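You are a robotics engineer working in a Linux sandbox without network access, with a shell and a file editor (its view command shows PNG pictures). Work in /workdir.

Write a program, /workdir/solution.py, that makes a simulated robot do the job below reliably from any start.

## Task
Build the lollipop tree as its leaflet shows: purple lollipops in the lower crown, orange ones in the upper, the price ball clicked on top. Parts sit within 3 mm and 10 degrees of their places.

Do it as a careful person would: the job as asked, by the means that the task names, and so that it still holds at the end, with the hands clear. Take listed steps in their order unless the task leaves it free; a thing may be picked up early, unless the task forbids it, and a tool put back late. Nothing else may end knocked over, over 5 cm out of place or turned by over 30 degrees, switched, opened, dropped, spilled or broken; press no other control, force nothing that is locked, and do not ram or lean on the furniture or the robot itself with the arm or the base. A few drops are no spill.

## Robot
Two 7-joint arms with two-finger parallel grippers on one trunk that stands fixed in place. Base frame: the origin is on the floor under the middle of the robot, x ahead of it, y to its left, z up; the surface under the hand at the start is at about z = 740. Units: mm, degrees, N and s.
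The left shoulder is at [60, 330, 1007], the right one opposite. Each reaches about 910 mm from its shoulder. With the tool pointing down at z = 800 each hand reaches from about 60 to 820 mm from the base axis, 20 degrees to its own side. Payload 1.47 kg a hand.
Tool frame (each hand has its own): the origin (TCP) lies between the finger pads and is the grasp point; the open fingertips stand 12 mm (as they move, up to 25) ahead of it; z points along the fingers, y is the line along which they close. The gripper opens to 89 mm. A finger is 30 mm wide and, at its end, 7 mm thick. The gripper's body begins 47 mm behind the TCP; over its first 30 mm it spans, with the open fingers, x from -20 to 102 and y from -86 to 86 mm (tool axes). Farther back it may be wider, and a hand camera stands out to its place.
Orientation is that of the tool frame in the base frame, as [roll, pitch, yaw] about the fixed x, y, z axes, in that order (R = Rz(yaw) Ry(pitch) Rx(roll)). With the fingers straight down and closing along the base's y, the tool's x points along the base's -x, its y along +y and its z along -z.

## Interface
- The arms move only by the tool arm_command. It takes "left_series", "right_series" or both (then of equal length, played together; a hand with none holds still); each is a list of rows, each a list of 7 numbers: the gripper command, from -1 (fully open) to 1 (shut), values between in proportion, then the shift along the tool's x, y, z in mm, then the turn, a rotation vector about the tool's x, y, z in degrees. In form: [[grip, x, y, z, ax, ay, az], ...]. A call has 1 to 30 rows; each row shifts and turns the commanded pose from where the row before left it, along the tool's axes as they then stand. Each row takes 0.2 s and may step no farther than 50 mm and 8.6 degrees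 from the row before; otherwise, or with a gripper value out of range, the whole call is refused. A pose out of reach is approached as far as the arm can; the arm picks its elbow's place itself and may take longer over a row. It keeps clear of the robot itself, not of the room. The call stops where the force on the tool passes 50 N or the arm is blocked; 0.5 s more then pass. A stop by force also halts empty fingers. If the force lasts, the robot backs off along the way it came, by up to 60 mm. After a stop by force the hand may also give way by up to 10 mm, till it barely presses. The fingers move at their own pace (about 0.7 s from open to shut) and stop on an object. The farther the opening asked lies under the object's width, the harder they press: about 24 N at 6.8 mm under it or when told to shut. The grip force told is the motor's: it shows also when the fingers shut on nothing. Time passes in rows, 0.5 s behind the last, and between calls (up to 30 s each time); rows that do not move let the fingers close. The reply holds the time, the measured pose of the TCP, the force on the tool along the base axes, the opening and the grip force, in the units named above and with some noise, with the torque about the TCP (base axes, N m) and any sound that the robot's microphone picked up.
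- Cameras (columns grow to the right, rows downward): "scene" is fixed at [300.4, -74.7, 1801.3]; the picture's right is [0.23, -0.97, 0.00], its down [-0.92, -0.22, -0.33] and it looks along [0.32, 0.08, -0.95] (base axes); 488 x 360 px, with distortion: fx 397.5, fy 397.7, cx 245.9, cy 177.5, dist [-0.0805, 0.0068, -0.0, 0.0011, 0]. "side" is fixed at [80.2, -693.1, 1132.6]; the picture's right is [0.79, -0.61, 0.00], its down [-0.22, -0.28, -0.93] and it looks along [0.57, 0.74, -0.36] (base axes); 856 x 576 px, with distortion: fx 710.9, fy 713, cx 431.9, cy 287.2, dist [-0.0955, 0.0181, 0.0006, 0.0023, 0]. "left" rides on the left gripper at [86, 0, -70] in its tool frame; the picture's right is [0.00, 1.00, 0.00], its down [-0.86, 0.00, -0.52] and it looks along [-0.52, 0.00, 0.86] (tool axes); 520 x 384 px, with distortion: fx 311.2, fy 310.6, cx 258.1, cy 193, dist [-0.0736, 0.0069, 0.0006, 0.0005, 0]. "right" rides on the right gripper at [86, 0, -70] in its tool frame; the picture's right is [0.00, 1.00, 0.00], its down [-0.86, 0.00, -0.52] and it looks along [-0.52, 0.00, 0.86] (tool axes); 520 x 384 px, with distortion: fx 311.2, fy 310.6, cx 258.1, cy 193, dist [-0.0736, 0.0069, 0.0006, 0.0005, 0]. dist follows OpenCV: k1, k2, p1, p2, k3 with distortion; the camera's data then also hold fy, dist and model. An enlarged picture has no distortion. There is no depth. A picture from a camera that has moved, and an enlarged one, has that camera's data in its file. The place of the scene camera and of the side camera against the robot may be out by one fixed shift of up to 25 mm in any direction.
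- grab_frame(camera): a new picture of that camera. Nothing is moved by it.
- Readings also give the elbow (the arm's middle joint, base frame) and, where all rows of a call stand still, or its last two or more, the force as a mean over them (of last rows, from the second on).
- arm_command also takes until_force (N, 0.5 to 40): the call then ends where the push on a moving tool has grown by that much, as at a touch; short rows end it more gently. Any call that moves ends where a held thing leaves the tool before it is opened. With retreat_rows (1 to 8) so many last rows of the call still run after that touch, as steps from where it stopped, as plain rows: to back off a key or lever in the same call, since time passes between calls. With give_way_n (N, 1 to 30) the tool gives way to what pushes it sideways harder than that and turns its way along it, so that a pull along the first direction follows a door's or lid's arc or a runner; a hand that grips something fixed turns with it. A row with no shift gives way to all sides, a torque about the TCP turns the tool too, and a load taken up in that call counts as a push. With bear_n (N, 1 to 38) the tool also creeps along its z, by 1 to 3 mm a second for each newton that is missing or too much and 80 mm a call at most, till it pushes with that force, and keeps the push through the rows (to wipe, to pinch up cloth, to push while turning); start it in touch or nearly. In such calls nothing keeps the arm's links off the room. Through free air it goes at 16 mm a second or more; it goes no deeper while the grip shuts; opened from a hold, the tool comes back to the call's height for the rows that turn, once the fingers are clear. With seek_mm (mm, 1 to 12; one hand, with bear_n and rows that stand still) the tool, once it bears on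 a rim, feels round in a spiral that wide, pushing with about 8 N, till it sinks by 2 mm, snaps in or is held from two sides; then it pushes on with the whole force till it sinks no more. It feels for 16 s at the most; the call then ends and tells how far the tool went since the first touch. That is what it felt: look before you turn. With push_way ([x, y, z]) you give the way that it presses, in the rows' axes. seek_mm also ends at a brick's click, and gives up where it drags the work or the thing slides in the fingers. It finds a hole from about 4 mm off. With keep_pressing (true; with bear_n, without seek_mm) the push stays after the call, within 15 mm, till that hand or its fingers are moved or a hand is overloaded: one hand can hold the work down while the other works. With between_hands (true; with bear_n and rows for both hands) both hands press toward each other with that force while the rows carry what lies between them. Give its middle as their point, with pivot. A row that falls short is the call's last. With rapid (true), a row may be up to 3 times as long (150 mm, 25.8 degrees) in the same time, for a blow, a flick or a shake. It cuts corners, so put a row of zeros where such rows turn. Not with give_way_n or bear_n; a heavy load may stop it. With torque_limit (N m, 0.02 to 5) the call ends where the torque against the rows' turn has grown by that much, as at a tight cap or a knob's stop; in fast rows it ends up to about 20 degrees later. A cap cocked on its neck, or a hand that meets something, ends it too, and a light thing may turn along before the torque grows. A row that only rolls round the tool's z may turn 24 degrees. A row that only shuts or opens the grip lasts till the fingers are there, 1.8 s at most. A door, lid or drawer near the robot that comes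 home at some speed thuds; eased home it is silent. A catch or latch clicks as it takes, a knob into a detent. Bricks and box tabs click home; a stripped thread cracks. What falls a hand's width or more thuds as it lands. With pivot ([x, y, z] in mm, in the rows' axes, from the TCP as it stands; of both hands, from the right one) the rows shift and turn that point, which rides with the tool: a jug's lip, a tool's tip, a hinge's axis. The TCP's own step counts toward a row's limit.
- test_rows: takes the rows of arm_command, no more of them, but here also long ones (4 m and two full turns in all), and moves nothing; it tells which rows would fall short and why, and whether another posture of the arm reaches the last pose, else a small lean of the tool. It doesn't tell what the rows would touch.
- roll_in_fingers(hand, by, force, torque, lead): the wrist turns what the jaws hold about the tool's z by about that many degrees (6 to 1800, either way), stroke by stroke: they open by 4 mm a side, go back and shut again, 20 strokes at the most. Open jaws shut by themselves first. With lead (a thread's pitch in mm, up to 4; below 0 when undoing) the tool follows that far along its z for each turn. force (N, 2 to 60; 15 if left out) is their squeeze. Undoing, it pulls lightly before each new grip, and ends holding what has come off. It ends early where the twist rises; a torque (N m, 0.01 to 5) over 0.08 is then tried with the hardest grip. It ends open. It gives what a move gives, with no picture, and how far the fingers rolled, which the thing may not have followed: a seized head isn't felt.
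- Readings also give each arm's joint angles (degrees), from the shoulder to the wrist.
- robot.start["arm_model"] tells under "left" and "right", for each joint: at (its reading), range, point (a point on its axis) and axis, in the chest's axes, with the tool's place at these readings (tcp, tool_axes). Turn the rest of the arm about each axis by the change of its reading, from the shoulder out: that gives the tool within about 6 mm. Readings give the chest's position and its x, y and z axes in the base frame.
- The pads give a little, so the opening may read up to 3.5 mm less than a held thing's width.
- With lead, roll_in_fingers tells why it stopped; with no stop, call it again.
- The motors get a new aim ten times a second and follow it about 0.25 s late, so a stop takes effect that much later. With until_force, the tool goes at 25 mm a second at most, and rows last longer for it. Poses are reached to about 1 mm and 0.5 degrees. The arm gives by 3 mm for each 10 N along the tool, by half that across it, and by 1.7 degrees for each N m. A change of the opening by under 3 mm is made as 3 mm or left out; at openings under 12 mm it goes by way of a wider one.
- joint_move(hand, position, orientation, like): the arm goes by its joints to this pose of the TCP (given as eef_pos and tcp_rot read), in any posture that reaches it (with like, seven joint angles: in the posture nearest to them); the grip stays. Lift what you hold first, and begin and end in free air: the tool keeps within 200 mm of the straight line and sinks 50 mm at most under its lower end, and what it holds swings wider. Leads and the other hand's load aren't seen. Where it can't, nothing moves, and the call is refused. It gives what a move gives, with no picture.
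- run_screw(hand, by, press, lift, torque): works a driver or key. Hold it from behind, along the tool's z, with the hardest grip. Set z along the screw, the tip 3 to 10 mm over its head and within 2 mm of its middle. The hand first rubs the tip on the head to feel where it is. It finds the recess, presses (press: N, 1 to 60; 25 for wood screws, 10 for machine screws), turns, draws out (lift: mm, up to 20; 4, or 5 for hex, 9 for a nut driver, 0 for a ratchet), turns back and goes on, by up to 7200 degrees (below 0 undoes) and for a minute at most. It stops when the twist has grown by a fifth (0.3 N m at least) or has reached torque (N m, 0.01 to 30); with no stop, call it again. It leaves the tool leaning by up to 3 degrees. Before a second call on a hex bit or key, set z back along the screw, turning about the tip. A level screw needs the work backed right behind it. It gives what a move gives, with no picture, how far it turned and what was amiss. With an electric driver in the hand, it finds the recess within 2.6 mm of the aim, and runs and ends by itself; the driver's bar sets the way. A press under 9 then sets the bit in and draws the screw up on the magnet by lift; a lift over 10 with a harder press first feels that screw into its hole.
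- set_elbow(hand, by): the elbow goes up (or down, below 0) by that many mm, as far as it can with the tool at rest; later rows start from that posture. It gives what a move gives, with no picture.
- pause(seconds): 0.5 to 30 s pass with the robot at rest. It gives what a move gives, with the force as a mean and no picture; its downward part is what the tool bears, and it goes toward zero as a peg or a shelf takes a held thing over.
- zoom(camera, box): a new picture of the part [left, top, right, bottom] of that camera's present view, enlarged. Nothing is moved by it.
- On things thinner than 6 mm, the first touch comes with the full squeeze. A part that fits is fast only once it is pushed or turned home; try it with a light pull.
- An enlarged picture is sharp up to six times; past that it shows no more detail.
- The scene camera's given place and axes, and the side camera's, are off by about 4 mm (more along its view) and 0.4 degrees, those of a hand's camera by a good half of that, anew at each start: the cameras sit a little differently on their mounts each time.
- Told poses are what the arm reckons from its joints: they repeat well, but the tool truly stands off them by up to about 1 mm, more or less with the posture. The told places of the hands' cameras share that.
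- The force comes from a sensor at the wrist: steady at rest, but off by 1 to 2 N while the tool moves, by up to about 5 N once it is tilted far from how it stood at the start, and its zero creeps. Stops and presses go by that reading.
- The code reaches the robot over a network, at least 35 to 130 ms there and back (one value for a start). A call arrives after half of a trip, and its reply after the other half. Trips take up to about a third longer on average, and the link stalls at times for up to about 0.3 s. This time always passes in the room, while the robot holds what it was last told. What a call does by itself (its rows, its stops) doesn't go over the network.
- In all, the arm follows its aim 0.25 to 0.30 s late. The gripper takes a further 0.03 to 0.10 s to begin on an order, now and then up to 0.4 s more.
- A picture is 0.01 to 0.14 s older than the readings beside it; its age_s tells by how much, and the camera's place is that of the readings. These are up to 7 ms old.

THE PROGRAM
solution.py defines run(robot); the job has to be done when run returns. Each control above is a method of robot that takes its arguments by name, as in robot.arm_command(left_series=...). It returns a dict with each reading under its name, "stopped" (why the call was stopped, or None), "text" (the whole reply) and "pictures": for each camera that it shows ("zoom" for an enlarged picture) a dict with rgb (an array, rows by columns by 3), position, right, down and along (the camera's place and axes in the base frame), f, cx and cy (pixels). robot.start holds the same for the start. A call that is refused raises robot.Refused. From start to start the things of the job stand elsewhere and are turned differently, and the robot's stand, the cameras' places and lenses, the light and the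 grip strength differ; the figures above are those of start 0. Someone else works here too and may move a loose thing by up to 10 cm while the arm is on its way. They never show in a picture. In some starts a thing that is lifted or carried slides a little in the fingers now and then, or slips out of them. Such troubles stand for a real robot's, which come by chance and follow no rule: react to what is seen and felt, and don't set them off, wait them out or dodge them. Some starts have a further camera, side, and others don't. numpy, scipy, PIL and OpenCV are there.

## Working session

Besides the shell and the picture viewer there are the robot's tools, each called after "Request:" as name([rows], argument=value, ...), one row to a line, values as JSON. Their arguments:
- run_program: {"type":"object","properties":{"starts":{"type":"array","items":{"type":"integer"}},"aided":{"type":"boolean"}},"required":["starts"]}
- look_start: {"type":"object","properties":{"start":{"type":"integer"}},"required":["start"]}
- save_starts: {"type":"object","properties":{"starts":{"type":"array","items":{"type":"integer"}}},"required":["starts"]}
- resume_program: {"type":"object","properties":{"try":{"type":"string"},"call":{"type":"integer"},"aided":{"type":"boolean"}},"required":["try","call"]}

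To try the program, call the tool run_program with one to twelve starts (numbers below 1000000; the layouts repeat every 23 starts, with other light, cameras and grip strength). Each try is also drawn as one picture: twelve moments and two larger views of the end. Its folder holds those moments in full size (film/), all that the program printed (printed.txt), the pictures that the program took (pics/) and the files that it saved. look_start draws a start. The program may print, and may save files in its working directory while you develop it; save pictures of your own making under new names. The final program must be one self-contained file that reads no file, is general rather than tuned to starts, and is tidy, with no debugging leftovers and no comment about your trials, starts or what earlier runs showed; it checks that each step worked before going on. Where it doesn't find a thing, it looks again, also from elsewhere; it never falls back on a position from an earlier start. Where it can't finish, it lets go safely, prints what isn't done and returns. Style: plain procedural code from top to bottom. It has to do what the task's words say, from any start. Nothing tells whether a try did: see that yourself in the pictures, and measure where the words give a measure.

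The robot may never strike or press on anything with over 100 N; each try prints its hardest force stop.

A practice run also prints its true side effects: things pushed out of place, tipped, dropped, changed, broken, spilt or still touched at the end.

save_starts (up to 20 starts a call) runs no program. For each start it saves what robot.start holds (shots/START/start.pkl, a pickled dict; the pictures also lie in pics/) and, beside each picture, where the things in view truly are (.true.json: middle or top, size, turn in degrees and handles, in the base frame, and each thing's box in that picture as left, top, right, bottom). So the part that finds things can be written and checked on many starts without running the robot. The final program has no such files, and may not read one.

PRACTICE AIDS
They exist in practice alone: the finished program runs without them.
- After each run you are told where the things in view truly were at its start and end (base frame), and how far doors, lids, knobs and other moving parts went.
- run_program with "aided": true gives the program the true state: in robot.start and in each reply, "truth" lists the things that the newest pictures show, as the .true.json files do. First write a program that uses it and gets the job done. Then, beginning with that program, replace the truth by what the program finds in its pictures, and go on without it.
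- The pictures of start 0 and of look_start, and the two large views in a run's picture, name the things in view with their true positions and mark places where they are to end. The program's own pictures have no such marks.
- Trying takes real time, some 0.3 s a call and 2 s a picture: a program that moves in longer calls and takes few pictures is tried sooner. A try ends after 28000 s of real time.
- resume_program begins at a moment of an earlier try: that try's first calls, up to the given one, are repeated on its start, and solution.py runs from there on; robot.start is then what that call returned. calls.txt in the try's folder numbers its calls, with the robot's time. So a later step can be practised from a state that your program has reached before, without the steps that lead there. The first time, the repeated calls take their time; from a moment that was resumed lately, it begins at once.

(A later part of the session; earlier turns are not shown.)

```bash
cd /workdir && cat src/60_motion.py src/65_looking.py
```

```text
# ---------------------------------------------------------------- moving the arms
# `cell` holds all that is known: the robot, its arms, the room's solids, the stand and the parts.
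# A step that can't go on raises RuntimeError; the main loop then clears the hands and tries anew.

def take_readings(cell, reply):
    for hand, arm in cell["arms"].items():
        if hand + "_eef_pos" in reply:
            arm["tool"] = shift(*reply[hand + "_eef_pos"])
            arm["tool"][:3, :3] = Rotation.from_euler("xyz", reply[hand + "_tcp_rot"], degrees=True).as_matrix()
            arm["joints"] = np.array(reply[hand + "_joint angles"])
            arm["opening"] = reply[hand + "_gripper_width"]
            arm["force"] = np.array(reply[hand + "_contact_force"])


def other_arm(cell, arm):
    return next(other for other in cell["arms"].values() if other is not arm)


def loose_parts(cell):
    held = [arm["load"] for arm in cell["arms"].values()]
    return [part for part in cell["parts"] if not part["seated"] and not any(part is load for load in held)]


def tree_things(cell):
    return [thing for thing in [cell["stand"]] if thing] + [part for part in cell["parts"] if part["seated"]]


def arm_solids(arm, joints):
    links = zip(link_poses(arm, joints), ARM_SPHERES + [np.r_[HAND_SPHERES, [[0, 0, -20, 60]]]])
    return [sphere(ball[:3], ball[3]) for pose, spheres in links for ball in moved_spheres(pose, spheres)]


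def obstacles(cell, but=()):
    """All known solids, the table first, except those of the given things."""
    things = [thing for thing in tree_things(cell) + loose_parts(cell) if not any(thing is one for one in but)]
    return cell["room"] + cell["clutter"] + solids_of(things)


def least_gap(solids, poses, spheres):
    return gaps(solids, place(poses, spheres[:, :3]), spheres[:, 3]).min(-1)


def hand_gap(solids, tools, opening):
    """The free room round the hand at each tool pose; its body counts as 4 mm larger than it is."""
    return least_gap(solids, tools, np.r_[finger_spheres(opening), HAND_SPHERES + [0, 0, 0, 4]])


def links_gap(solids, arm, joints):
    return np.min([least_gap(solids, *link) for link in zip(link_poses(arm, joints), ARM_SPHERES)], 0)


def posture_change(a, b):
    """How the joints differ; the first and the third act as one while the upper arm stands upright."""
    change, lean = np.subtract(b, a), np.radians(a[1])
    change[..., 0], change[..., 2] = change[..., 0] + change[..., 2] * np.cos(lean), change[..., 2] * np.sin(lean)
    return np.abs(change)


def nearest_posture(arm, tool, joints, within):
    _, options, awkward = postures(arm, tool[None])
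    change = posture_change(joints, options)
    costs = length(change) / 30 + np.abs(options[:, 2] - joints[2]) / 120 + awkward
    usable = np.flatnonzero(change.max(1, initial=0) < within)
    return options[usable[np.argmin(costs[usable])]] if len(usable) else None


def rooms_at(arm, solids, joints, margin):
    """How much more than their margins the hand, the links and the load have at each posture."""
    tools = link_poses(arm, joints)[3]
    rooms = [hand_gap(solids, tools, arm["opening"]) - margin, links_gap(solids, arm, joints) - max(margin, 15)]
    if arm["load"]:
        rooms.append(least_gap(solids, tools @ arm["hold"], SHAPES[arm["load"]["kind"]]["spheres"]) - margin)
    return np.array(rooms)


def way_is_clear(arm, solids, start, end, margin):
    """Whether a joint move keeps its margin; close to its ends it may be as tight as they are."""
    if any(np.abs(np.subtract(way, [start, end])).max() < 10 for way in arm["refused"]):
        return False
    joints = np.linspace(start, end, int(np.abs(end - start).max() / 1.5) + 8)
    tools = link_poses(arm, joints)[3]
    path = tools[:, :3, 3]
    stray = length(path - np.linspace(path[0], path[-1], len(path))).max()
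    if stray > 185 or path[:, 2].min() < min(path[0, 2], path[-1, 2]) - 40:
        return False
    rooms = rooms_at(arm, solids, joints, margin)
    run = np.r_[0, np.cumsum(length(np.diff(place(tools, [[0, 0, 60], CAMERA_PLACE]), axis=0)).max(1))]
    needed = np.minimum(rooms[:, :1] + 0.08 * run, rooms[:, -1:] + 0.08 * (run[-1] - run)) - 1.5
    return np.all(rooms >= np.minimum(needed, 0))


def stopovers(arm, joints):
    """Postures above the given one and drawn in toward the shoulder."""
    tool = link_poses(arm, joints)[3]
    inward = unit((arm["shoulder"] - tool[:3, 3]) * [1, 1, 0])
    steps = [UP * up + inward * back for up, back in ((50, 10), (120, 35), (210, 70), (110, 150), (300, 150), (200, -60))]
    found = [nearest_posture(arm, shift(*step) @ tool, joints, 75) for step in steps + [-70 * tool[:3, 2]]]
    return [posture for posture in found if posture is not None]


def find_route(cell, arm, goal):
    """The quickest clear chain of postures to the goal, or None."""
    other = other_arm(cell, arm)
    solids = obstacles(cell) + arm_solids(other, other["joints"])
    start = arm["joints"]
    if way_is_clear(arm, solids, start, goal, 22):
        return [goal]
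    nodes = [posture for joints in (start, goal, (start + goal) / 2) for posture in stopovers(arm, joints)]
    for q in (start, goal):
        nodes += [np.r_[arm["home"][:6], q[6]], np.r_[q[0], -12, q[2], 112, 0, 78, q[6]],
                  np.r_[q[0] + q[2], -12, 0, 112, 0, 78, q[6]]]
    nodes = [start, goal] + list(np.array(nodes)[rooms_at(arm, solids, np.array(nodes), 15).min(0) > 0])
    for margin in (22, 10, 3):
        queue, reached = [(0.0, [0])], set()
        while queue:
            queue.sort(key=lambda entry: -entry[0])
            cost, chain = queue.pop()
            last = chain[-1]
            if last in reached or (last and not way_is_clear(arm, solids, nodes[chain[-2]], nodes[last], margin)):
                continue
            if last == 1:
                return [nodes[k] for k in chain[1:]]
            reached.add(last)
            for k in set(range(len(nodes))) - reached:
                detour = sum(sign * np.abs(a - b).max() for sign, a, b in
                             ((1, nodes[last], nodes[k]), (1, nodes[k], goal), (-1, nodes[last], goal)))
                queue.append((cost + detour + 35 * (k != 1), chain + [k]))
    return None


def lose(cell, part, why):
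    """Strikes a part from what is known, so that it is sought anew, and ends the step."""
    for arm in cell["arms"].values():
        if arm["load"] is part:
            part["pose"], arm["load"] = arm["tool"] @ arm["hold"], None
    cell["parts"] = [other for other in cell["parts"] if other is not part]
    cell["lost at"] = middle_of(part)
    raise RuntimeError("the %s %s" % (part["kind"], why))


def check_load(cell, arm, reply):
    if arm["load"] and arm["opening"] < 0.4 * arm["held width"] - 1:
        lose(cell, arm["load"], "slipped out of the fingers")
    return reply


def swing(cell, arm, joints):
    """One move by the joints, made in halves where the robot refuses it; tells whether the arm got there."""
    tool, half_way = link_poses(arm, joints)[3], (arm["joints"] + joints) / 2
    angles = Rotation.from_matrix(tool[:3, :3]).as_euler("xyz", degrees=True)
    try:
        reply = cell["robot"].joint_move(hand=arm["name"], position=tool[:3, 3].tolist(),
                                         orientation=angles.tolist(), like=joints.tolist())
    except cell["robot"].Refused:
        trace("REFUSED", arm["name"], arm["joints"], joints)  # dev
        return (np.abs(joints - half_way).max() > 10 and swing(cell, arm, half_way)
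                and np.abs(arm["joints"] - half_way).max() < 20 and swing(cell, arm, joints))
    take_readings(cell, reply)
    trace(" leg", arm["name"], joints, arm["joints"] - joints)  # dev
    arm["aim"] = arm["tool"] if reply["stopped"] else tool
    if check_load(cell, arm, reply)["stopped"]:
        raise RuntimeError(reply["stopped"])
    return True


def travel(cell, arm, goal):
    """Takes the arm to a posture, round whatever is in the way."""
    for _ in range(5):
        if posture_change(arm["joints"], goal).max() < 1:
            return
        route = find_route(cell, arm, goal)
        if route is None:
            break
        for joints in route:
            if not swing(cell, arm, joints):
                arm["refused"].append([arm["joints"], joints])
                break
            if joints is not goal and np.abs(arm["joints"] - joints).max() > 20:
                break
        else:
            return
    arm["shunned"].append(goal)
    raise RuntimeError("the %s arm finds no clear way" % arm["name"])


def rows_between(start, end, grip, step):
    """Rows for a straight move in steps of at most that many mm."""
    spin = Rotation.from_matrix(start[:3, :3].T @ end[:3, :3]).as_rotvec(degrees=True)
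    way = start[:3, :3].T @ (end[:3, 3] - start[:3, 3])
    count = int(max(1, np.ceil(length(way) / step), np.ceil(length(spin) / min(step, 8))))
    return [[grip] + (Rotation.from_rotvec(-spin * k / count, degrees=True).apply(way) / count).tolist()
            + (spin / count).tolist() for k in range(count)]


def glide(cell, arm, legs, **options):
    """Moves the tool in straight lines through (pose, mm a row) legs and returns the last reply."""
    rows, start = [], arm["aim"]
    for end, step in legs:
        rows += rows_between(start, end, arm["grip"], step)
        start = end
    for first in range(0, len(rows), 30):
        reply = cell["robot"].arm_command(**{arm["name"] + "_series": rows[first:first + 30]}, **options)
        take_readings(cell, reply)
        if reply["stopped"]:
            break
    arm["aim"] = arm["tool"] if reply["stopped"] else start
    return check_load(cell, arm, reply)


def grip_command(opening):
    return float(np.clip(1 - 2 * opening / FULL_OPENING, -1, 1))


def set_opening(cell, arm, opening):
    if abs(grip_command(opening) - arm["grip"]) > 0.02:
        arm["grip"] = grip_command(opening)
        glide(cell, arm, [(arm["aim"], 1)])


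def best_postures(cell, arm, paths, costs, solids):
    """Yields (cost, path number, posture at its first pose), the cheapest first.

    A path is a few tool poses close together, which the arm has to reach in like postures.
    """
    if not len(paths):
        return
    other = other_arm(cell, arm)
    parked = arm_solids(other, other["home"])
    which, options, awkward = postures(arm, paths[:, 0])
    total, tries = np.asarray(costs)[which] + awkward, np.zeros(len(paths), int)
    for joints in arm["shunned"]:
        total += 10 * (np.abs(options - joints).max(1, initial=0) < 30)
    for k in np.argsort(total):
        path = paths[which[k]]
        tries[which[k]] += 1
        if tries[which[k]] not in (1, 2, 5, 6, 11, 12):
            continue
        chain = [options[k]]
        for tool in path[1:]:
            chain.append(None if chain[-1] is None else nearest_posture(arm, tool, chain[-1], 40))
        if chain[-1] is None or hand_gap(parked, path, 50).min() < 30:
            tries[which[k]] = 99
        elif links_gap(solids + parked, arm, np.array(chain)).min() > 15:
            tries[which[k]] = 99
            yield total[k], which[k], options[k]


def go_to_any(cell, arm, tools, costs):
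    """Takes the arm to the cheapest tool pose that stands well clear; returns its number, or None."""
    park(cell, other_arm(cell, arm))
    solids = obstacles(cell)
    clear = np.flatnonzero(hand_gap(solids, tools, arm["opening"]) > 22)
    options = best_postures(cell, arm, tools[clear, None], np.asarray(costs)[clear], solids)
    for _, (_, number, joints) in zip(range(4), options):
        if find_route(cell, arm, joints):
            travel(cell, arm, joints)
            return clear[number]
    return None


def hand_pose(yaw, tilt, roll=0.0):
    """A tool turn: fingers down and the camera toward yaw, then tipped so that the camera rises."""
    return turn("z", yaw) @ turn("y", -np.asarray(tilt)) @ turn("x", 180 + np.asarray(roll))


def camera_tools(eye, target, yaws):
    """The tool poses that set the camera at the eye, facing the target, on the yaw's side of the hand."""
    return frame(eye, np.subtract(target, eye), spot(turn("z", yaws), -1, 0, 0)) @ inv(camera_in_tool() @ turn("z", 90))


def in_sight(tools, points):
    """Whether the hand's camera has the points well inside its picture, for each tool pose."""
    local = place(inv(tools @ camera_in_tool()), points)
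    return (np.abs(local[..., 0]) < 0.78 * local[..., 2]) & (np.abs(local[..., 1]) < 0.58 * local[..., 2])


def choose_home(cell, arm):
    """A resting posture, drawn in and turned away from the other arm, from which the camera sees the tree."""
    outward, yaw, tilt = grid([45, 35, 25, 12, 0], span(140, 10), [10, 0, -10, -20])
    tools = (shift(*arm["shoulder"]) @ turn("z", outward * np.sign(arm["shoulder"][1])) @ shift(310, 0, 60)
             @ hand_pose(yaw, tilt))
    costs = (yaw / 120) ** 2 - outward / 8
    if cell["stand"]:
        tree = place(cell["stand"]["pose"], turned([(70, 0), (95, 110), (60, 215)], 6))
        sideways = np.abs(place(inv(tools), tree)[..., 1].mean(-1)) / length(tools[:, :3, 3] - tree.mean(0))
        costs = costs + 40 * (1 - in_sight(tools, tree).mean(-1)) + (sideways / 0.2) ** 2
    which, options, awkward = postures(arm, tools)
    room = np.minimum(links_gap(cell["room"], arm, options), hand_gap(cell["room"], tools, FULL_OPENING)[which])
    arm["home"] = options[np.argmin(costs[which] + awkward + np.maximum(40 - room, 0))]


def park(cell, arm):
    if length((arm["tool"] - link_poses(arm, arm["home"])[3]) @ [100, 0, 100, 1]) > 5:
        travel(cell, arm, arm["home"])
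    if not arm["load"]:
        set_opening(cell, arm, FULL_OPENING)


# ---------------------------------------------------------------- looking round

def sweep(cell, arm, aside=0.0):
    """Yields whole pictures of the arm's half of the table, from near to far."""
    side = np.sign(arm["shoulder"][1])
    set_opening(cell, arm, 0)
    for x, y, ahead, outward in ((420, 300, -80, 20), (520, 220, 20, 0), (640, 250, 100, 70)):
        eye = np.array([x - abs(aside) / 4, side * (y + aside), TABLE + 510])
        target = eye + [ahead, side * (outward - aside / 2), -510]
        if go_to_any(cell, arm, camera_tools(eye, target, [0, -20, 20]), [0, 3, 3]) is not None:
            if arm["table colour"] is None:
                rgb = cell["robot"].grab_frame(camera=arm["name"])["pictures"][arm["name"]]["rgb"]
                arm["table colour"] = np.median(rgb[:len(rgb) // 2, len(rgb) // 4:-len(rgb) // 4], axis=(0, 1))
            yield look(cell, arm)


def go_above(cell, arm, target, distance, twist=0.0, slant=0.0):
    """Sets the camera over a point, leaning toward the shoulder if it must, and twisted as far as it can."""
    heading = np.degrees(np.arctan2(*(target - arm["shoulder"])[1::-1]))
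    lean, aside, yaw = grid([0, 10, 20, 32], span(30, 15), twist + span(30, 10))
    eyes = target + spot(turn("z", heading) @ turn("x", aside) @ turn("y", -lean), 0, 0, distance)
    costs = lean / 3 + np.abs(aside - slant) / 3 + np.abs(yaw - twist) / 12
    return go_to_any(cell, arm, camera_tools(eyes, target, heading + yaw), costs) is not None


def spot_stand(cell, views):
    """The stand's rough pose in whole pictures, or None."""
    found = [fit([view], "stand", shift(*point[:2], TABLE), lying_spread("stand"), reach=20.0)
             for view in views for point in sightings(view, "stand")[:3] if gaps(cell["room"], point, 0) > 5]
    pose, share = max(found, key=lambda entry: entry[1], default=(None, 0))
    return pose if share > 0.3 else None


def move_tree(cell, stand):
    """Gives the stand a new pose, turned the least that its five sides allow, with all that sits on it."""
    old = cell["stand"]["pose"]
    stand = min(stand @ turn("z", range(0, 360, 72)), key=lambda pose: angle_between(pose[:3, 0], old[:3, 0]))
    for thing in tree_things(cell):
        thing["pose"] = stand @ inv(old) @ thing["pose"]


def others(cell, thing):
    return solids_of([other for other in tree_things(cell) + loose_parts(cell) if other is not thing]) + cell["clutter"]


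def sight_stand(cell, arm, twist=0.0):
    """Measures the stand from right above its post, wherever it has got to, and returns that view."""
    stand = cell["stand"]
    for attempt in range(6):
        set_opening(cell, arm, FULL_OPENING)
        foot = stand["pose"][:3, 3]
        go_above(cell, arm, foot, 340, twist + 20 * (attempt // 2))
        view = look(cell, arm, corners_of("stand", stand["pose"]), 15)
        pose, share = match_lying(view, "stand", middle_of(stand), others(cell, stand))
        if share < 0.6:
            pose = spot_stand(cell, [look(cell, arm)] if attempt % 3 < 2 else list(sweep(cell, arm, -120)))
        if pose is not None:
            bare = share >= 0.6 and len(tree_things(cell)) == 1
            move_tree(cell, pose if bare else shift(*pose[:3, 3] - foot) @ stand["pose"])
            if share >= 0.6 and length(pose[:3, 3] - foot) < 10:
                for crown in seated(cell, "wide crown"):
                    pose = match(view, "wide crown", crown["pose"] @ turn("z", span(36, 2)), SEATED_SPREAD)[0]
                    if angle_between(pose[:3, 0], crown["pose"][:3, 0]) > 4:
                        move_tree(cell, frame(stand["pose"][:3, 3], UP, pose[:3, 0]))
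                return view
    raise RuntimeError("the stand isn't found")


def calibrate(cell, arm):
    """Finds how the camera truly sits on the hand, from three views of the stand at different twists."""
    for _ in range(3):
        views = [sight_stand(cell, arm, twist) for twist in np.sign(arm["shoulder"][1]) * np.array([-65, 0, 65])]
        pose = fit(views, "stand", cell["stand"]["pose"], [9, 9, 1e-3, 1e-3, 1e-3, 1e-3], others(cell, cell["stand"]),
                   mount=[9, 9, 1e-3, 1e-3, 1e-3, 1e-3], reach=8.0)[0]
        pose[2, 3] = TABLE
        pose, share = fit(views, "stand", pose, [9, 9, 0.02, 0.01, 0.01, 3], others(cell, cell["stand"]),
                          mount=[3, 3, 3, 0.25, 0.25, 1e-3], reach=2.0)
        if share > 0.7:
            arm["mount"] = inv(views[0]["told"]) @ views[0]["camera"]
            return move_tree(cell, pose)
    raise RuntimeError("the %s camera's views of the stand don't agree" % arm["name"])


def map_room(cell, views):
    for view in views:
        view["camera"] = view["told"] @ view["arm"]["mount"]
    cell["bounds"] = find_walls(views)
    cell["room"], cell["clutter"] = wall_solids(*cell["bounds"]), find_clutter(views)
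    stand = spot_stand(cell, views)
    if stand is None:
        raise RuntimeError("the stand isn't found")
    cell["room"] += find_leaflets(views, cell["bounds"], stand)
    cell["stand"] = cell["stand"] or {"kind": "stand", "pose": stand}


def new_part(kind, pose):
    return {"kind": kind, "pose": pose, "seated": False, "clicked": False, "tries": 0}


def seated(cell, kind):
    return [part for part in cell["parts"] if part["kind"] == kind and part["seated"]]


def missing(cell, kind):
    return STEPS.count(kind) - sum(part["kind"] == kind for part in cell["parts"])


def scan(cell, arm, whole, least_share):
    """Enlarges each blob that may be a missing part, and adds the parts whose shapes fit."""
    for kind in sorted(set(STEPS), key=lambda kind: (kind == "spacer", kind)):
        for point in sightings(whole, kind):
            solids = cell["room"][1:] + cell["clutter"] + solids_of(cell["parts"])
            if kind == "spacer":
                solids = solids + solids_of([cell["stand"]])[3 * (least_share < 0.6):]
            if missing(cell, kind) <= 0 or point[0] < cell["bounds"][0] or gaps(solids, point, 0) < 3 + 5 * (kind == "spacer"):
                continue
            reach = 95 if kind in CROWN_OF else 25 + 1.6 * SHAPES[kind]["radius"]
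            view = look(cell, arm, point + turned([(reach, 0)], 8), 0)
            pose, share = match_lying(view, kind, point, others(cell, None))
            part, corners = new_part(kind, pose), corners_of(kind, pose)
            shows = in_picture(view, corners) & ~hidden(view["camera"][:3, 3], corners, view["fingers"], 0)
            if share > least_share + 0.12 * (kind == "spacer") and shows.mean() > 0.95 and gaps(solids, middle_of(part), 0) > 3:
                cell["parts"].append(part)


def find_parts(cell, kinds):
    """Looks for missing parts of these kinds: where one was lost, then over the whole table from new places."""
    place_lost, cell["lost at"] = cell["lost at"], None
    if place_lost is not None:
        target = np.r_[place_lost[:2], TABLE]
        arm = min(cell["arms"].values(), key=lambda arm: length(arm["tool"][:3, 3] - target))
        for slant in (0, 30, -30):
            if any(missing(cell, kind) for kind in kinds) and go_above(cell, arm, target, 400, slant, slant):
                set_opening(cell, arm, FULL_OPENING * (slant == 0))
                scan(cell, arm, look(cell, arm), 0.55)
    for aside, least_share in ((0, 0.62), (-130, 0.55), (70, 0.48)):
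        for arm in cell["arms"].values():
            views = sweep(cell, arm, aside)
            while any(missing(cell, kind) for kind in kinds) and (view := next(views, None)):
                scan(cell, arm, view, least_share)


def survey(cell):
    """Maps the room, sets both cameras true and finds the parts."""
    arms = list(cell["arms"].values())
    views = [view for arm in arms for view in sweep(cell, arm)]
    map_room(cell, views)
    for arm in arms:
        choose_home(cell, arm)
    for arm in arms[::-1]:
        calibrate(cell, arm)
    map_room(cell, views)
    for arm in arms:
        choose_home(cell, arm)
    find_parts(cell, STEPS)
```

```bash
cd /workdir && cat src/70_planning.py
```

```text
# ---------------------------------------------------------------- planning holds
# A hold is a part's pose in the tool's frame. A plan pairs a hold with a way to take the part from
# where it lies and a way to bring it to a goal: a seat on the tree, or a handier place on the table.

def body_holds(kind, grip, width, extent):
    """Holds on one body of a part, a sphere or a cylinder: (holds, costs, group numbers)."""
    if extent:
        downs = [16, 24] if kind in CROWN_OF else [1, 5, 10, 16, extent - 10]
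        ranges = [span(180, 12)[1:], [0], span(180, 18 if width < 20 else 12)[1:], downs, [-8, 0, 8], [4 + width / 8]]
    else:
        skews = span(60, 20) if kind in CROWN_OF else span(30, 30)
        ranges = [span(180, 7.5)[1:], skews, span(180, 12)[1:], [0], [-8, 0, 8],
                  np.array([0.25, 0.32, 0.4]) * width]
    slant, skew, spin, down, across, depth = grid(*ranges)
    pad = shift(across, 0, tip_reach(width) - depth) @ turn("y", slant) @ turn("x", 180 + skew) @ shift(0, 0, down)
    line = place(pad, np.linspace([0, 0, 0], [0, 0, -extent], 30))
    inside = np.minimum(15.5 - np.abs(line[..., 0]), 19.5 - np.abs(line[..., 2] + 19.5 - tip_reach(width)))
    if extent:
        costs = (13 / (extent * (inside > 0).mean(1) + 0.1)) ** 2 + 12 / width
    else:
        costs = (8 / inside[:, 0]) ** 2 + np.abs(skew) / 10
    groups = np.arange(len(slant)) // np.prod([len(values) for values in ranges[3:]])
    return pad @ turn("z", spin) @ inv(grip), costs, groups


def hold_tables(cell, kind):
    """For each body of a part: the tool's poses in the part's frame, their costs and groups, and the width."""
    if kind not in cell["holds"]:
        cell["holds"][kind] = []
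        for grip, width, extent in SHAPES[kind]["grips"]:
            holds, costs, groups = body_holds(kind, grip, width, extent)
            copies = turn("z", range(0, 360, 72)) if length(grip[:2, 3]) else [np.eye(4)]
            for copy in copies:
                cell["holds"][kind].append((copy @ inv(holds), costs, groups, width))
    return cell["holds"][kind]


def approach(tools):
    """The poses on the way down to each tool pose: the hover, a point straight above it, and the pose."""
    return np.stack([shift(0, 0, 62) @ tools @ shift(0, 0, -40), shift(0, 0, 32) @ tools, tools], 1)


def lowest_point(tools, opening):
    """How far the hand stays over the table."""
    tips = np.transpose(grid([-16, 16], [-opening / 2 - 7, opening / 2 + 7], [25.0], [0]))
    knuckles = np.c_[finger_joints(opening), [12] * 4]
    spheres = np.r_[tips, knuckles, knuckles * [1, -1, 1, 1], HAND_SPHERES + [0, 0, 0, 6]]
    return (tools[:, 2, :3] @ spheres[:, :3].T - spheres[:, 3]).min(1) + tools[:, 2, 3] - TABLE


def tightness(gap, ample):
    return 4 * ramp(gap, ample, 0) ** 2


def grasps(cell, part):
    """The clear grasps of a part, the best of each group: rows of (cost, width, opening), and tool poses."""
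    kind, solids, own = part["kind"], obstacles(cell, [part])[1:], solids_of([part])
    rows, poses = [np.zeros((0, 3))], [np.zeros((0, 4, 4))]
    pose = frame(part["pose"][:3, 3], part["pose"][:3, 2]) if kind in ROUND else part["pose"]
    for relative, hold_costs, groups, width in hold_tables(cell, kind):
        downward = np.flatnonzero(relative[:, :3, 2] @ pose[2, :3] < -0.1)
        tools = pose @ relative[downward]
        for opening in (width + 12, width + 6):
            floor = lowest_point(tools, opening)
            keep = np.flatnonzero(floor > 1.2)
            room = hand_gap(solids, tools[keep], opening)
            for lift, jaws, near in ((0, opening, own), (0, width, solids), (7, opening, solids + own),
                                     (16, opening, solids + own), (32, opening, solids + own)):
                keep, room = keep[room > 0.8], room[room > 0.8]
                room = np.minimum(room, hand_gap(near, shift(0, 0, lift) @ tools[keep], jaws))
            keep, room = keep[room > 0.8], room[room > 0.8]
            costs = hold_costs[downward[keep]] + tightness(room, 6) + tightness(floor[keep], 3)
            order = np.argsort(costs)
            order = order[np.unique(groups[downward[keep[order]]], return_index=True)[1]]
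            order = order[hand_gap(solids, approach(tools[keep[order]])[:, 0], opening) > 5]
            rows.append(np.column_stack(np.broadcast_arrays(costs[order], width, opening)))
            poses.append(tools[keep[order]])
            roomy = np.isin(groups[downward], groups[downward[keep[room > 3]]])
            downward, tools = downward[~roomy], tools[~roomy]
    return np.concatenate(rows), np.concatenate(poses)


def seats_for(cell, kind):
    if kind in SEAT_HEIGHT:
        return [cell["stand"]["pose"] @ shift(0, 0, SEAT_HEIGHT[kind])]
    crowns = [crown["pose"] for crown in seated(cell, CROWN_OF[kind])] + seats_for(cell, CROWN_OF[kind])
    return crowns[0] @ tube_frames(CROWN_OF[kind]) @ shift(0, 0, STICK_LENGTH - TUBE_DEPTH)


def seat_of(cell, part):
    return min(seats_for(cell, part["kind"]), key=lambda seat: length(seat[:3, 3] - part["pose"][:3, 3]))


def next_seat(cell, kind):
    """The pose in which the next part of this kind is built in: the free one farthest from the robot."""
    taken = [seat_of(cell, part) for part in seated(cell, kind)]
    free = [seat for seat in seats_for(cell, kind) if not any(np.allclose(seat, other) for other in taken)]
    return max(free, key=lambda seat: length(seat[:2, 3]))


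def nose_of(kind):
    """Where a part's leading end lies on its z axis, and how far it travels from first touch to its seat."""
    if kind in CROWN_OF:
        return -STICK_LENGTH, TUBE_DEPTH
    nose = -NECK_LENGTH if kind == "price ball" else 0.0
    return nose, POST_TOP - SEAT_HEIGHT[kind] - nose


def blindness(kind, hold, width):
    """A cost for how poorly the hand's own camera can measure a part in this hold."""
    eye, fingers = np.array(CAMERA_PLACE), finger_solids(width)
    if kind in CROWN_OF:
        stick = place(hold, [[0, 0, -STICK_LENGTH], [0, 0, 25 - STICK_LENGTH]])
        unseen = hidden(eye, stick, fingers + [sphere(hold[:3, 3], HEAD_RADIUS)], 1) | ~in_sight(np.eye(4), stick)
        return 3 * unseen.sum() + 2.5 * ramp(abs(unit(stick[0] - eye) @ hold[:3, 2]), 0.6, 0.1)
    if kind in TUBES:
        return 6 * ramp(hidden(eye, corners_of(kind, hold)[::5], fingers, 0).mean(), 0.25, 0.75)
    return 2 * ramp(angle_between(hold[:3, 2], eye), 45, 70) * (kind == "spacer")


def plan_seating(cell, arm, part, hold, width, seat):
    """The best way into a seat with this hold: (cost, posture at the hover, the part's last pose), or None."""
    kind = part["kind"]
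    nose, depth = nose_of(kind)
    if width < 10:
        return None
    goals = seat @ turn("z", range(0, 360, 8 if kind in ROUND else 72))
    lifts = np.r_[depth + 35, np.linspace(depth + ENTRY_GAP, 0, int(depth / 16) + 2)]
    paths = goals[:, None] @ shift(0, 0, lifts) @ inv(hold)
    solids = obstacles(cell, [part])
    room = hand_gap(solids, paths[:, -1], width + RELEASE_GAP)
    room[room > 1.5] = hand_gap(solids, paths[room > 1.5], width + RELEASE_GAP).min(1)
    goals, paths, costs = goals[room > 1.5], paths[room > 1.5], 1.5 * tightness(room[room > 1.5], 8)
    mouth = place(seat, [[0, 0, nose + depth + 2]])
    costs += 3 * (1 - in_sight(paths[:, 1], mouth + turned([(25, -20), (25, 10)], 4)).mean(-1))
    if kind in CROWN_OF:
        sightlines = mouth + np.linspace(0.06, 0.9, 24)[:, None] * (place(paths[:, 1], [CAMERA_PLACE]) - mouth)
        costs += 7 * ramp(gaps(solids, sightlines, 0).min(1, initial=9), 3, -1)
    for cost, number, joints in best_postures(cell, arm, paths[:, [0, -1]], costs, solids):
        return cost + blindness(kind, hold, width), joints, goals[number]
    return None


def plan_laying(cell, arm, part, hold, width, spots):
    """The best way to lay a part down with this hold, given (poses, costs); returns like plan_seating."""
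    goals, costs = spots
    fall = np.maximum(1 - lowest_point(goals @ inv(hold), width + 6), 0)
    goals, costs = (shift(0, 0, fall) @ goals)[fall < 15], (costs + fall / 2)[fall < 15]
    paths, solids = approach(goals @ inv(hold)), obstacles(cell, [part])
    keep = np.flatnonzero(hand_gap(solids[1:], paths, width + RELEASE_GAP).min(1) > 4)
    for cost, number, joints in best_postures(cell, arm, paths[keep][:, [0, -1]], costs[keep], solids):
        return cost, joints, goals[keep[number]]
    return None


def plan_pressing(cell, arm, part, hold, width, seat):
    """The cost of pushing a part that is already on its way into the seat home with this hold, or None."""
    tools = shift(*(seat[:3, 3] - part["pose"][:3, 3])[:, None] * np.linspace(0, 1, 6)) @ part["pose"] @ inv(hold)
    room = hand_gap(obstacles(cell, [part]), tools, width + RELEASE_GAP).min()
    return (1 + tightness(room, 8),) if room > 1.5 and width > 10 else None


def plan_pick(cell, part, plan_onward, goal, arms, bound=np.inf, known=None):
    """The cheapest grasp whose hold also reaches the goal; `known` remembers the holds' onward costs."""
    rows, tools = grasps(cell, part)
    paths, solids, best, known = approach(tools), obstacles(cell, [part]), None, {} if known is None else known
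    axes = slice(2 if plan_onward is plan_seating and part["kind"] in ROUND else 0, 4)
    for arm in arms:
        near = np.flatnonzero(length(spot(tools, 0, 0, -250) - arm["shoulder"]) < 730)
        near = near[np.argsort(rows[near, 0])[:1500]]
        moving = 0.7 * ramp(length((paths[near, 0] - arm["tool"]) @ [100, 0, -100, 1]), 10, 40)
        options = best_postures(cell, arm, paths[near][:, [0, -1]], rows[near, 0] + moving, solids)
        for count, (cost, number, joints) in enumerate(options):
            if cost + 1 > bound or count > (60 if best else 200):
                break
            _, width, opening = rows[near[number]]
            hold = inv(tools[near[number]]) @ part["pose"]
            key = (arm["name"], *np.round(hold[:3, axes], 2).ravel())
            if key not in known:
                known[key] = plan_onward(cell, arm, part, hold, width, goal)
            if known[key] and cost + known[key][0] < bound:
                bound = cost + known[key][0]
                best = {"cost": bound, "arm": arm, "part": part, "joints": joints, "path": paths[near[number]],
                        "width": width, "opening": opening, "onward": plan_onward, "goal": goal}
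    return best


def plan_direct(cell, kind):
    """The best plan that takes a loose part of this kind straight to the next seat, or None.

    Parts near the tree go first, parts that have given trouble last.
    """
    seat, best, rank, known = next_seat(cell, kind), None, np.inf, {}
    for part in [part for part in loose_parts(cell) if part["kind"] == kind]:
        bias = 3 * max(part["tries"] - 1, 0) - 2 * ramp(length(middle_of(part) - middle_of(cell["stand"])), 190, 110)
        plan = plan_pick(cell, part, plan_seating, seat, cell["arms"].values(), min(rank - bias, WORST_COST), known)
        if plan:
            best, rank = plan, plan["cost"] + bias
    return best


def free_points(cell, part):
    """Three points on free stretches of the table, within easy reach and away from the tree."""
    points = np.transpose(grid(np.arange(cell["bounds"][0] + 110, 700, 20), span(400, 20), [TABLE + 12]))
    merit = gaps(obstacles(cell, [part])[1:], points, 0, 110.0) - length(points[:, :2] - [380, 0]) / 15
    merit -= np.maximum(210 - length(points - middle_of(cell["stand"])), 0) / 2
    for _ in range(3):
        point = points[np.argmax(merit)]
        merit[length(points - point) < 130] -= 25
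        yield point[:2]


def set_on_table(kind, poses, point):
    """The poses shifted so that the part lies round that point and touches the table."""
    corners = corners_of(kind, poses)
    x, y, _ = ((corners.min(1) + corners.max(1)) / 2).T
    return shift(point[0] - x, point[1] - y, TABLE - corners[..., 2].min(1)) @ poses


def handy_spots(cell, part):
    """Poses at rest on the table, each with the cost of building the part in from there."""
    kind = part["kind"]
    seat, poses, costs, known = next_seat(cell, kind), [], [], {}
    for point in free_points(cell, part):
        for rest in SHAPES[kind]["rests"]:
            upright = abs(rest[2, 2]) > 0.9
            for pose in set_on_table(kind, turn("z", range(0, 360, 360 if upright else 45)) @ rest, point):
                plan = plan_pick(cell, dict(part, pose=pose), plan_seating, seat, cell["arms"].values(), WORST_COST, known)
                poses.append(pose @ turn("z", range(0, 360, 72 if kind in TUBES and not upright else 12)))
                costs.append(np.full(len(poses[-1]), plan["cost"] if plan else 2 * WORST_COST))
    return np.concatenate(poses), np.concatenate(costs)


def any_spots(cell, arm):
    """Poses in which the load touches the table with the hand above it; the lower it lies, the cheaper."""
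    kind, turns = arm["load"]["kind"], hand_pose(*grid(span(150, 30), span(60, 15), span(30, 15))) @ arm["hold"]
    poses = np.concatenate([set_on_table(kind, turns, point) for point in free_points(cell, arm["load"])])
    return poses, (spot(poses, *SHAPES[kind]["middle"])[:, 2] - TABLE) / 2


def plan_relocation(cell, parts):
    """A plan that lays one of the parts down in a handier place, or None."""
    for part in sorted(parts, key=lambda part: part["tries"]):
        if len(grasps(cell, part)[0]):
            plan = plan_pick(cell, part, plan_laying, handy_spots(cell, part), cell["arms"].values())
            if plan:
                return plan
    return None


def plan_clearing(cell, kind):
    """A plan that takes away a part of a later step which the grown tree would hem in, or None."""
    grown = [{"kind": one, "pose": seat} for one in set(STEPS) for seat in seats_for(cell, one)]
    later = dict(cell, clutter=cell["clutter"] + solids_of(grown))
    hemmed = [part for part in loose_parts(cell) if part["kind"] != kind and part["tries"] < 2
              and length(middle_of(part) - middle_of(cell["stand"])) < 180
              and not plan_pick(dict(later, parts=[part]), part, lambda *_: (1,), None, cell["arms"].values(), 14)]
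    return plan_relocation(cell, hemmed)


def plan_nudge(cell, part, arms):
    """A plan that rolls a hemmed-in lollipop to its freer side under the shut fingertips, or None."""
    head, solids = part["pose"][:3, 3], obstacles(cell, [part])
    aside = unit(np.cross(part["pose"][:3, 2], UP))
    aside = max((aside, -aside), key=lambda way: gaps(solids[1:], head + 18 * way, 0))
    offset, yaw, roll = grid(span(9, 3), [0, 90, 180, 270], span(20, 10))
    tools = (frame(head, UP, aside) @ shift(offset, 0, HEAD_RADIUS) @ hand_pose(yaw, 0, roll) @ shift(0, 0, -tip_reach(0)))
    paths, costs = approach(tools), (offset + 9) / 3 + np.abs(roll) / 5 + yaw % 180 / 10
    swept = np.concatenate([paths, shift(*np.transpose([-3 * UP, 32 * aside])) @ tools[:, None]], 1)
    clear = np.flatnonzero((hand_gap(solids, swept, 0).min(1) > 1.5) & ((yaw % 180 == 0) | (np.abs(offset) < 4)))
    plans = [{"cost": cost, "arm": arm, "part": part, "joints": joints, "path": paths[clear[number]], "aside": aside}
             for arm in arms
             for cost, number, joints in best_postures(cell, arm, paths[clear][:, [0, -1]], costs[clear], solids)]
    return min(plans, key=lambda plan: plan["cost"], default=None)


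def plan_freeing(cell, parts):
    """A plan that makes room round a part that can't be gripped: by taking a neighbour away, or by a nudge."""
    for part in sorted(parts, key=lambda part: part["tries"]):
        corners = corners_of(part["kind"], part["pose"])
        neighbours = [other for other in loose_parts(cell)
                      if other is not part and gaps(solids_of([other]), corners, 0).min() < 40]
        plan = plan_relocation(cell, neighbours)
        if plan is None and part["kind"] in CROWN_OF:
            plan = plan_nudge(cell, part, cell["arms"].values())
        if plan:
            return plan
    return None


def plan_step(cell, kind):
    """The next plan toward building in a part of this kind, or None. An awkward hold gives way to a regrip."""
    clearing = plan_clearing(cell, kind)
    if clearing:
        return clearing
    direct = plan_direct(cell, kind)
    if direct is None:
        parts = [part for part in loose_parts(cell) if part["kind"] == kind]
        return plan_relocation(cell, parts) or plan_freeing(cell, parts)
    regrip = plan_relocation(cell, [direct["part"]]) if direct["cost"] > 7 and not direct["part"]["tries"] else None
    return regrip if regrip and regrip["cost"] < direct["cost"] + 1 else direct
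```

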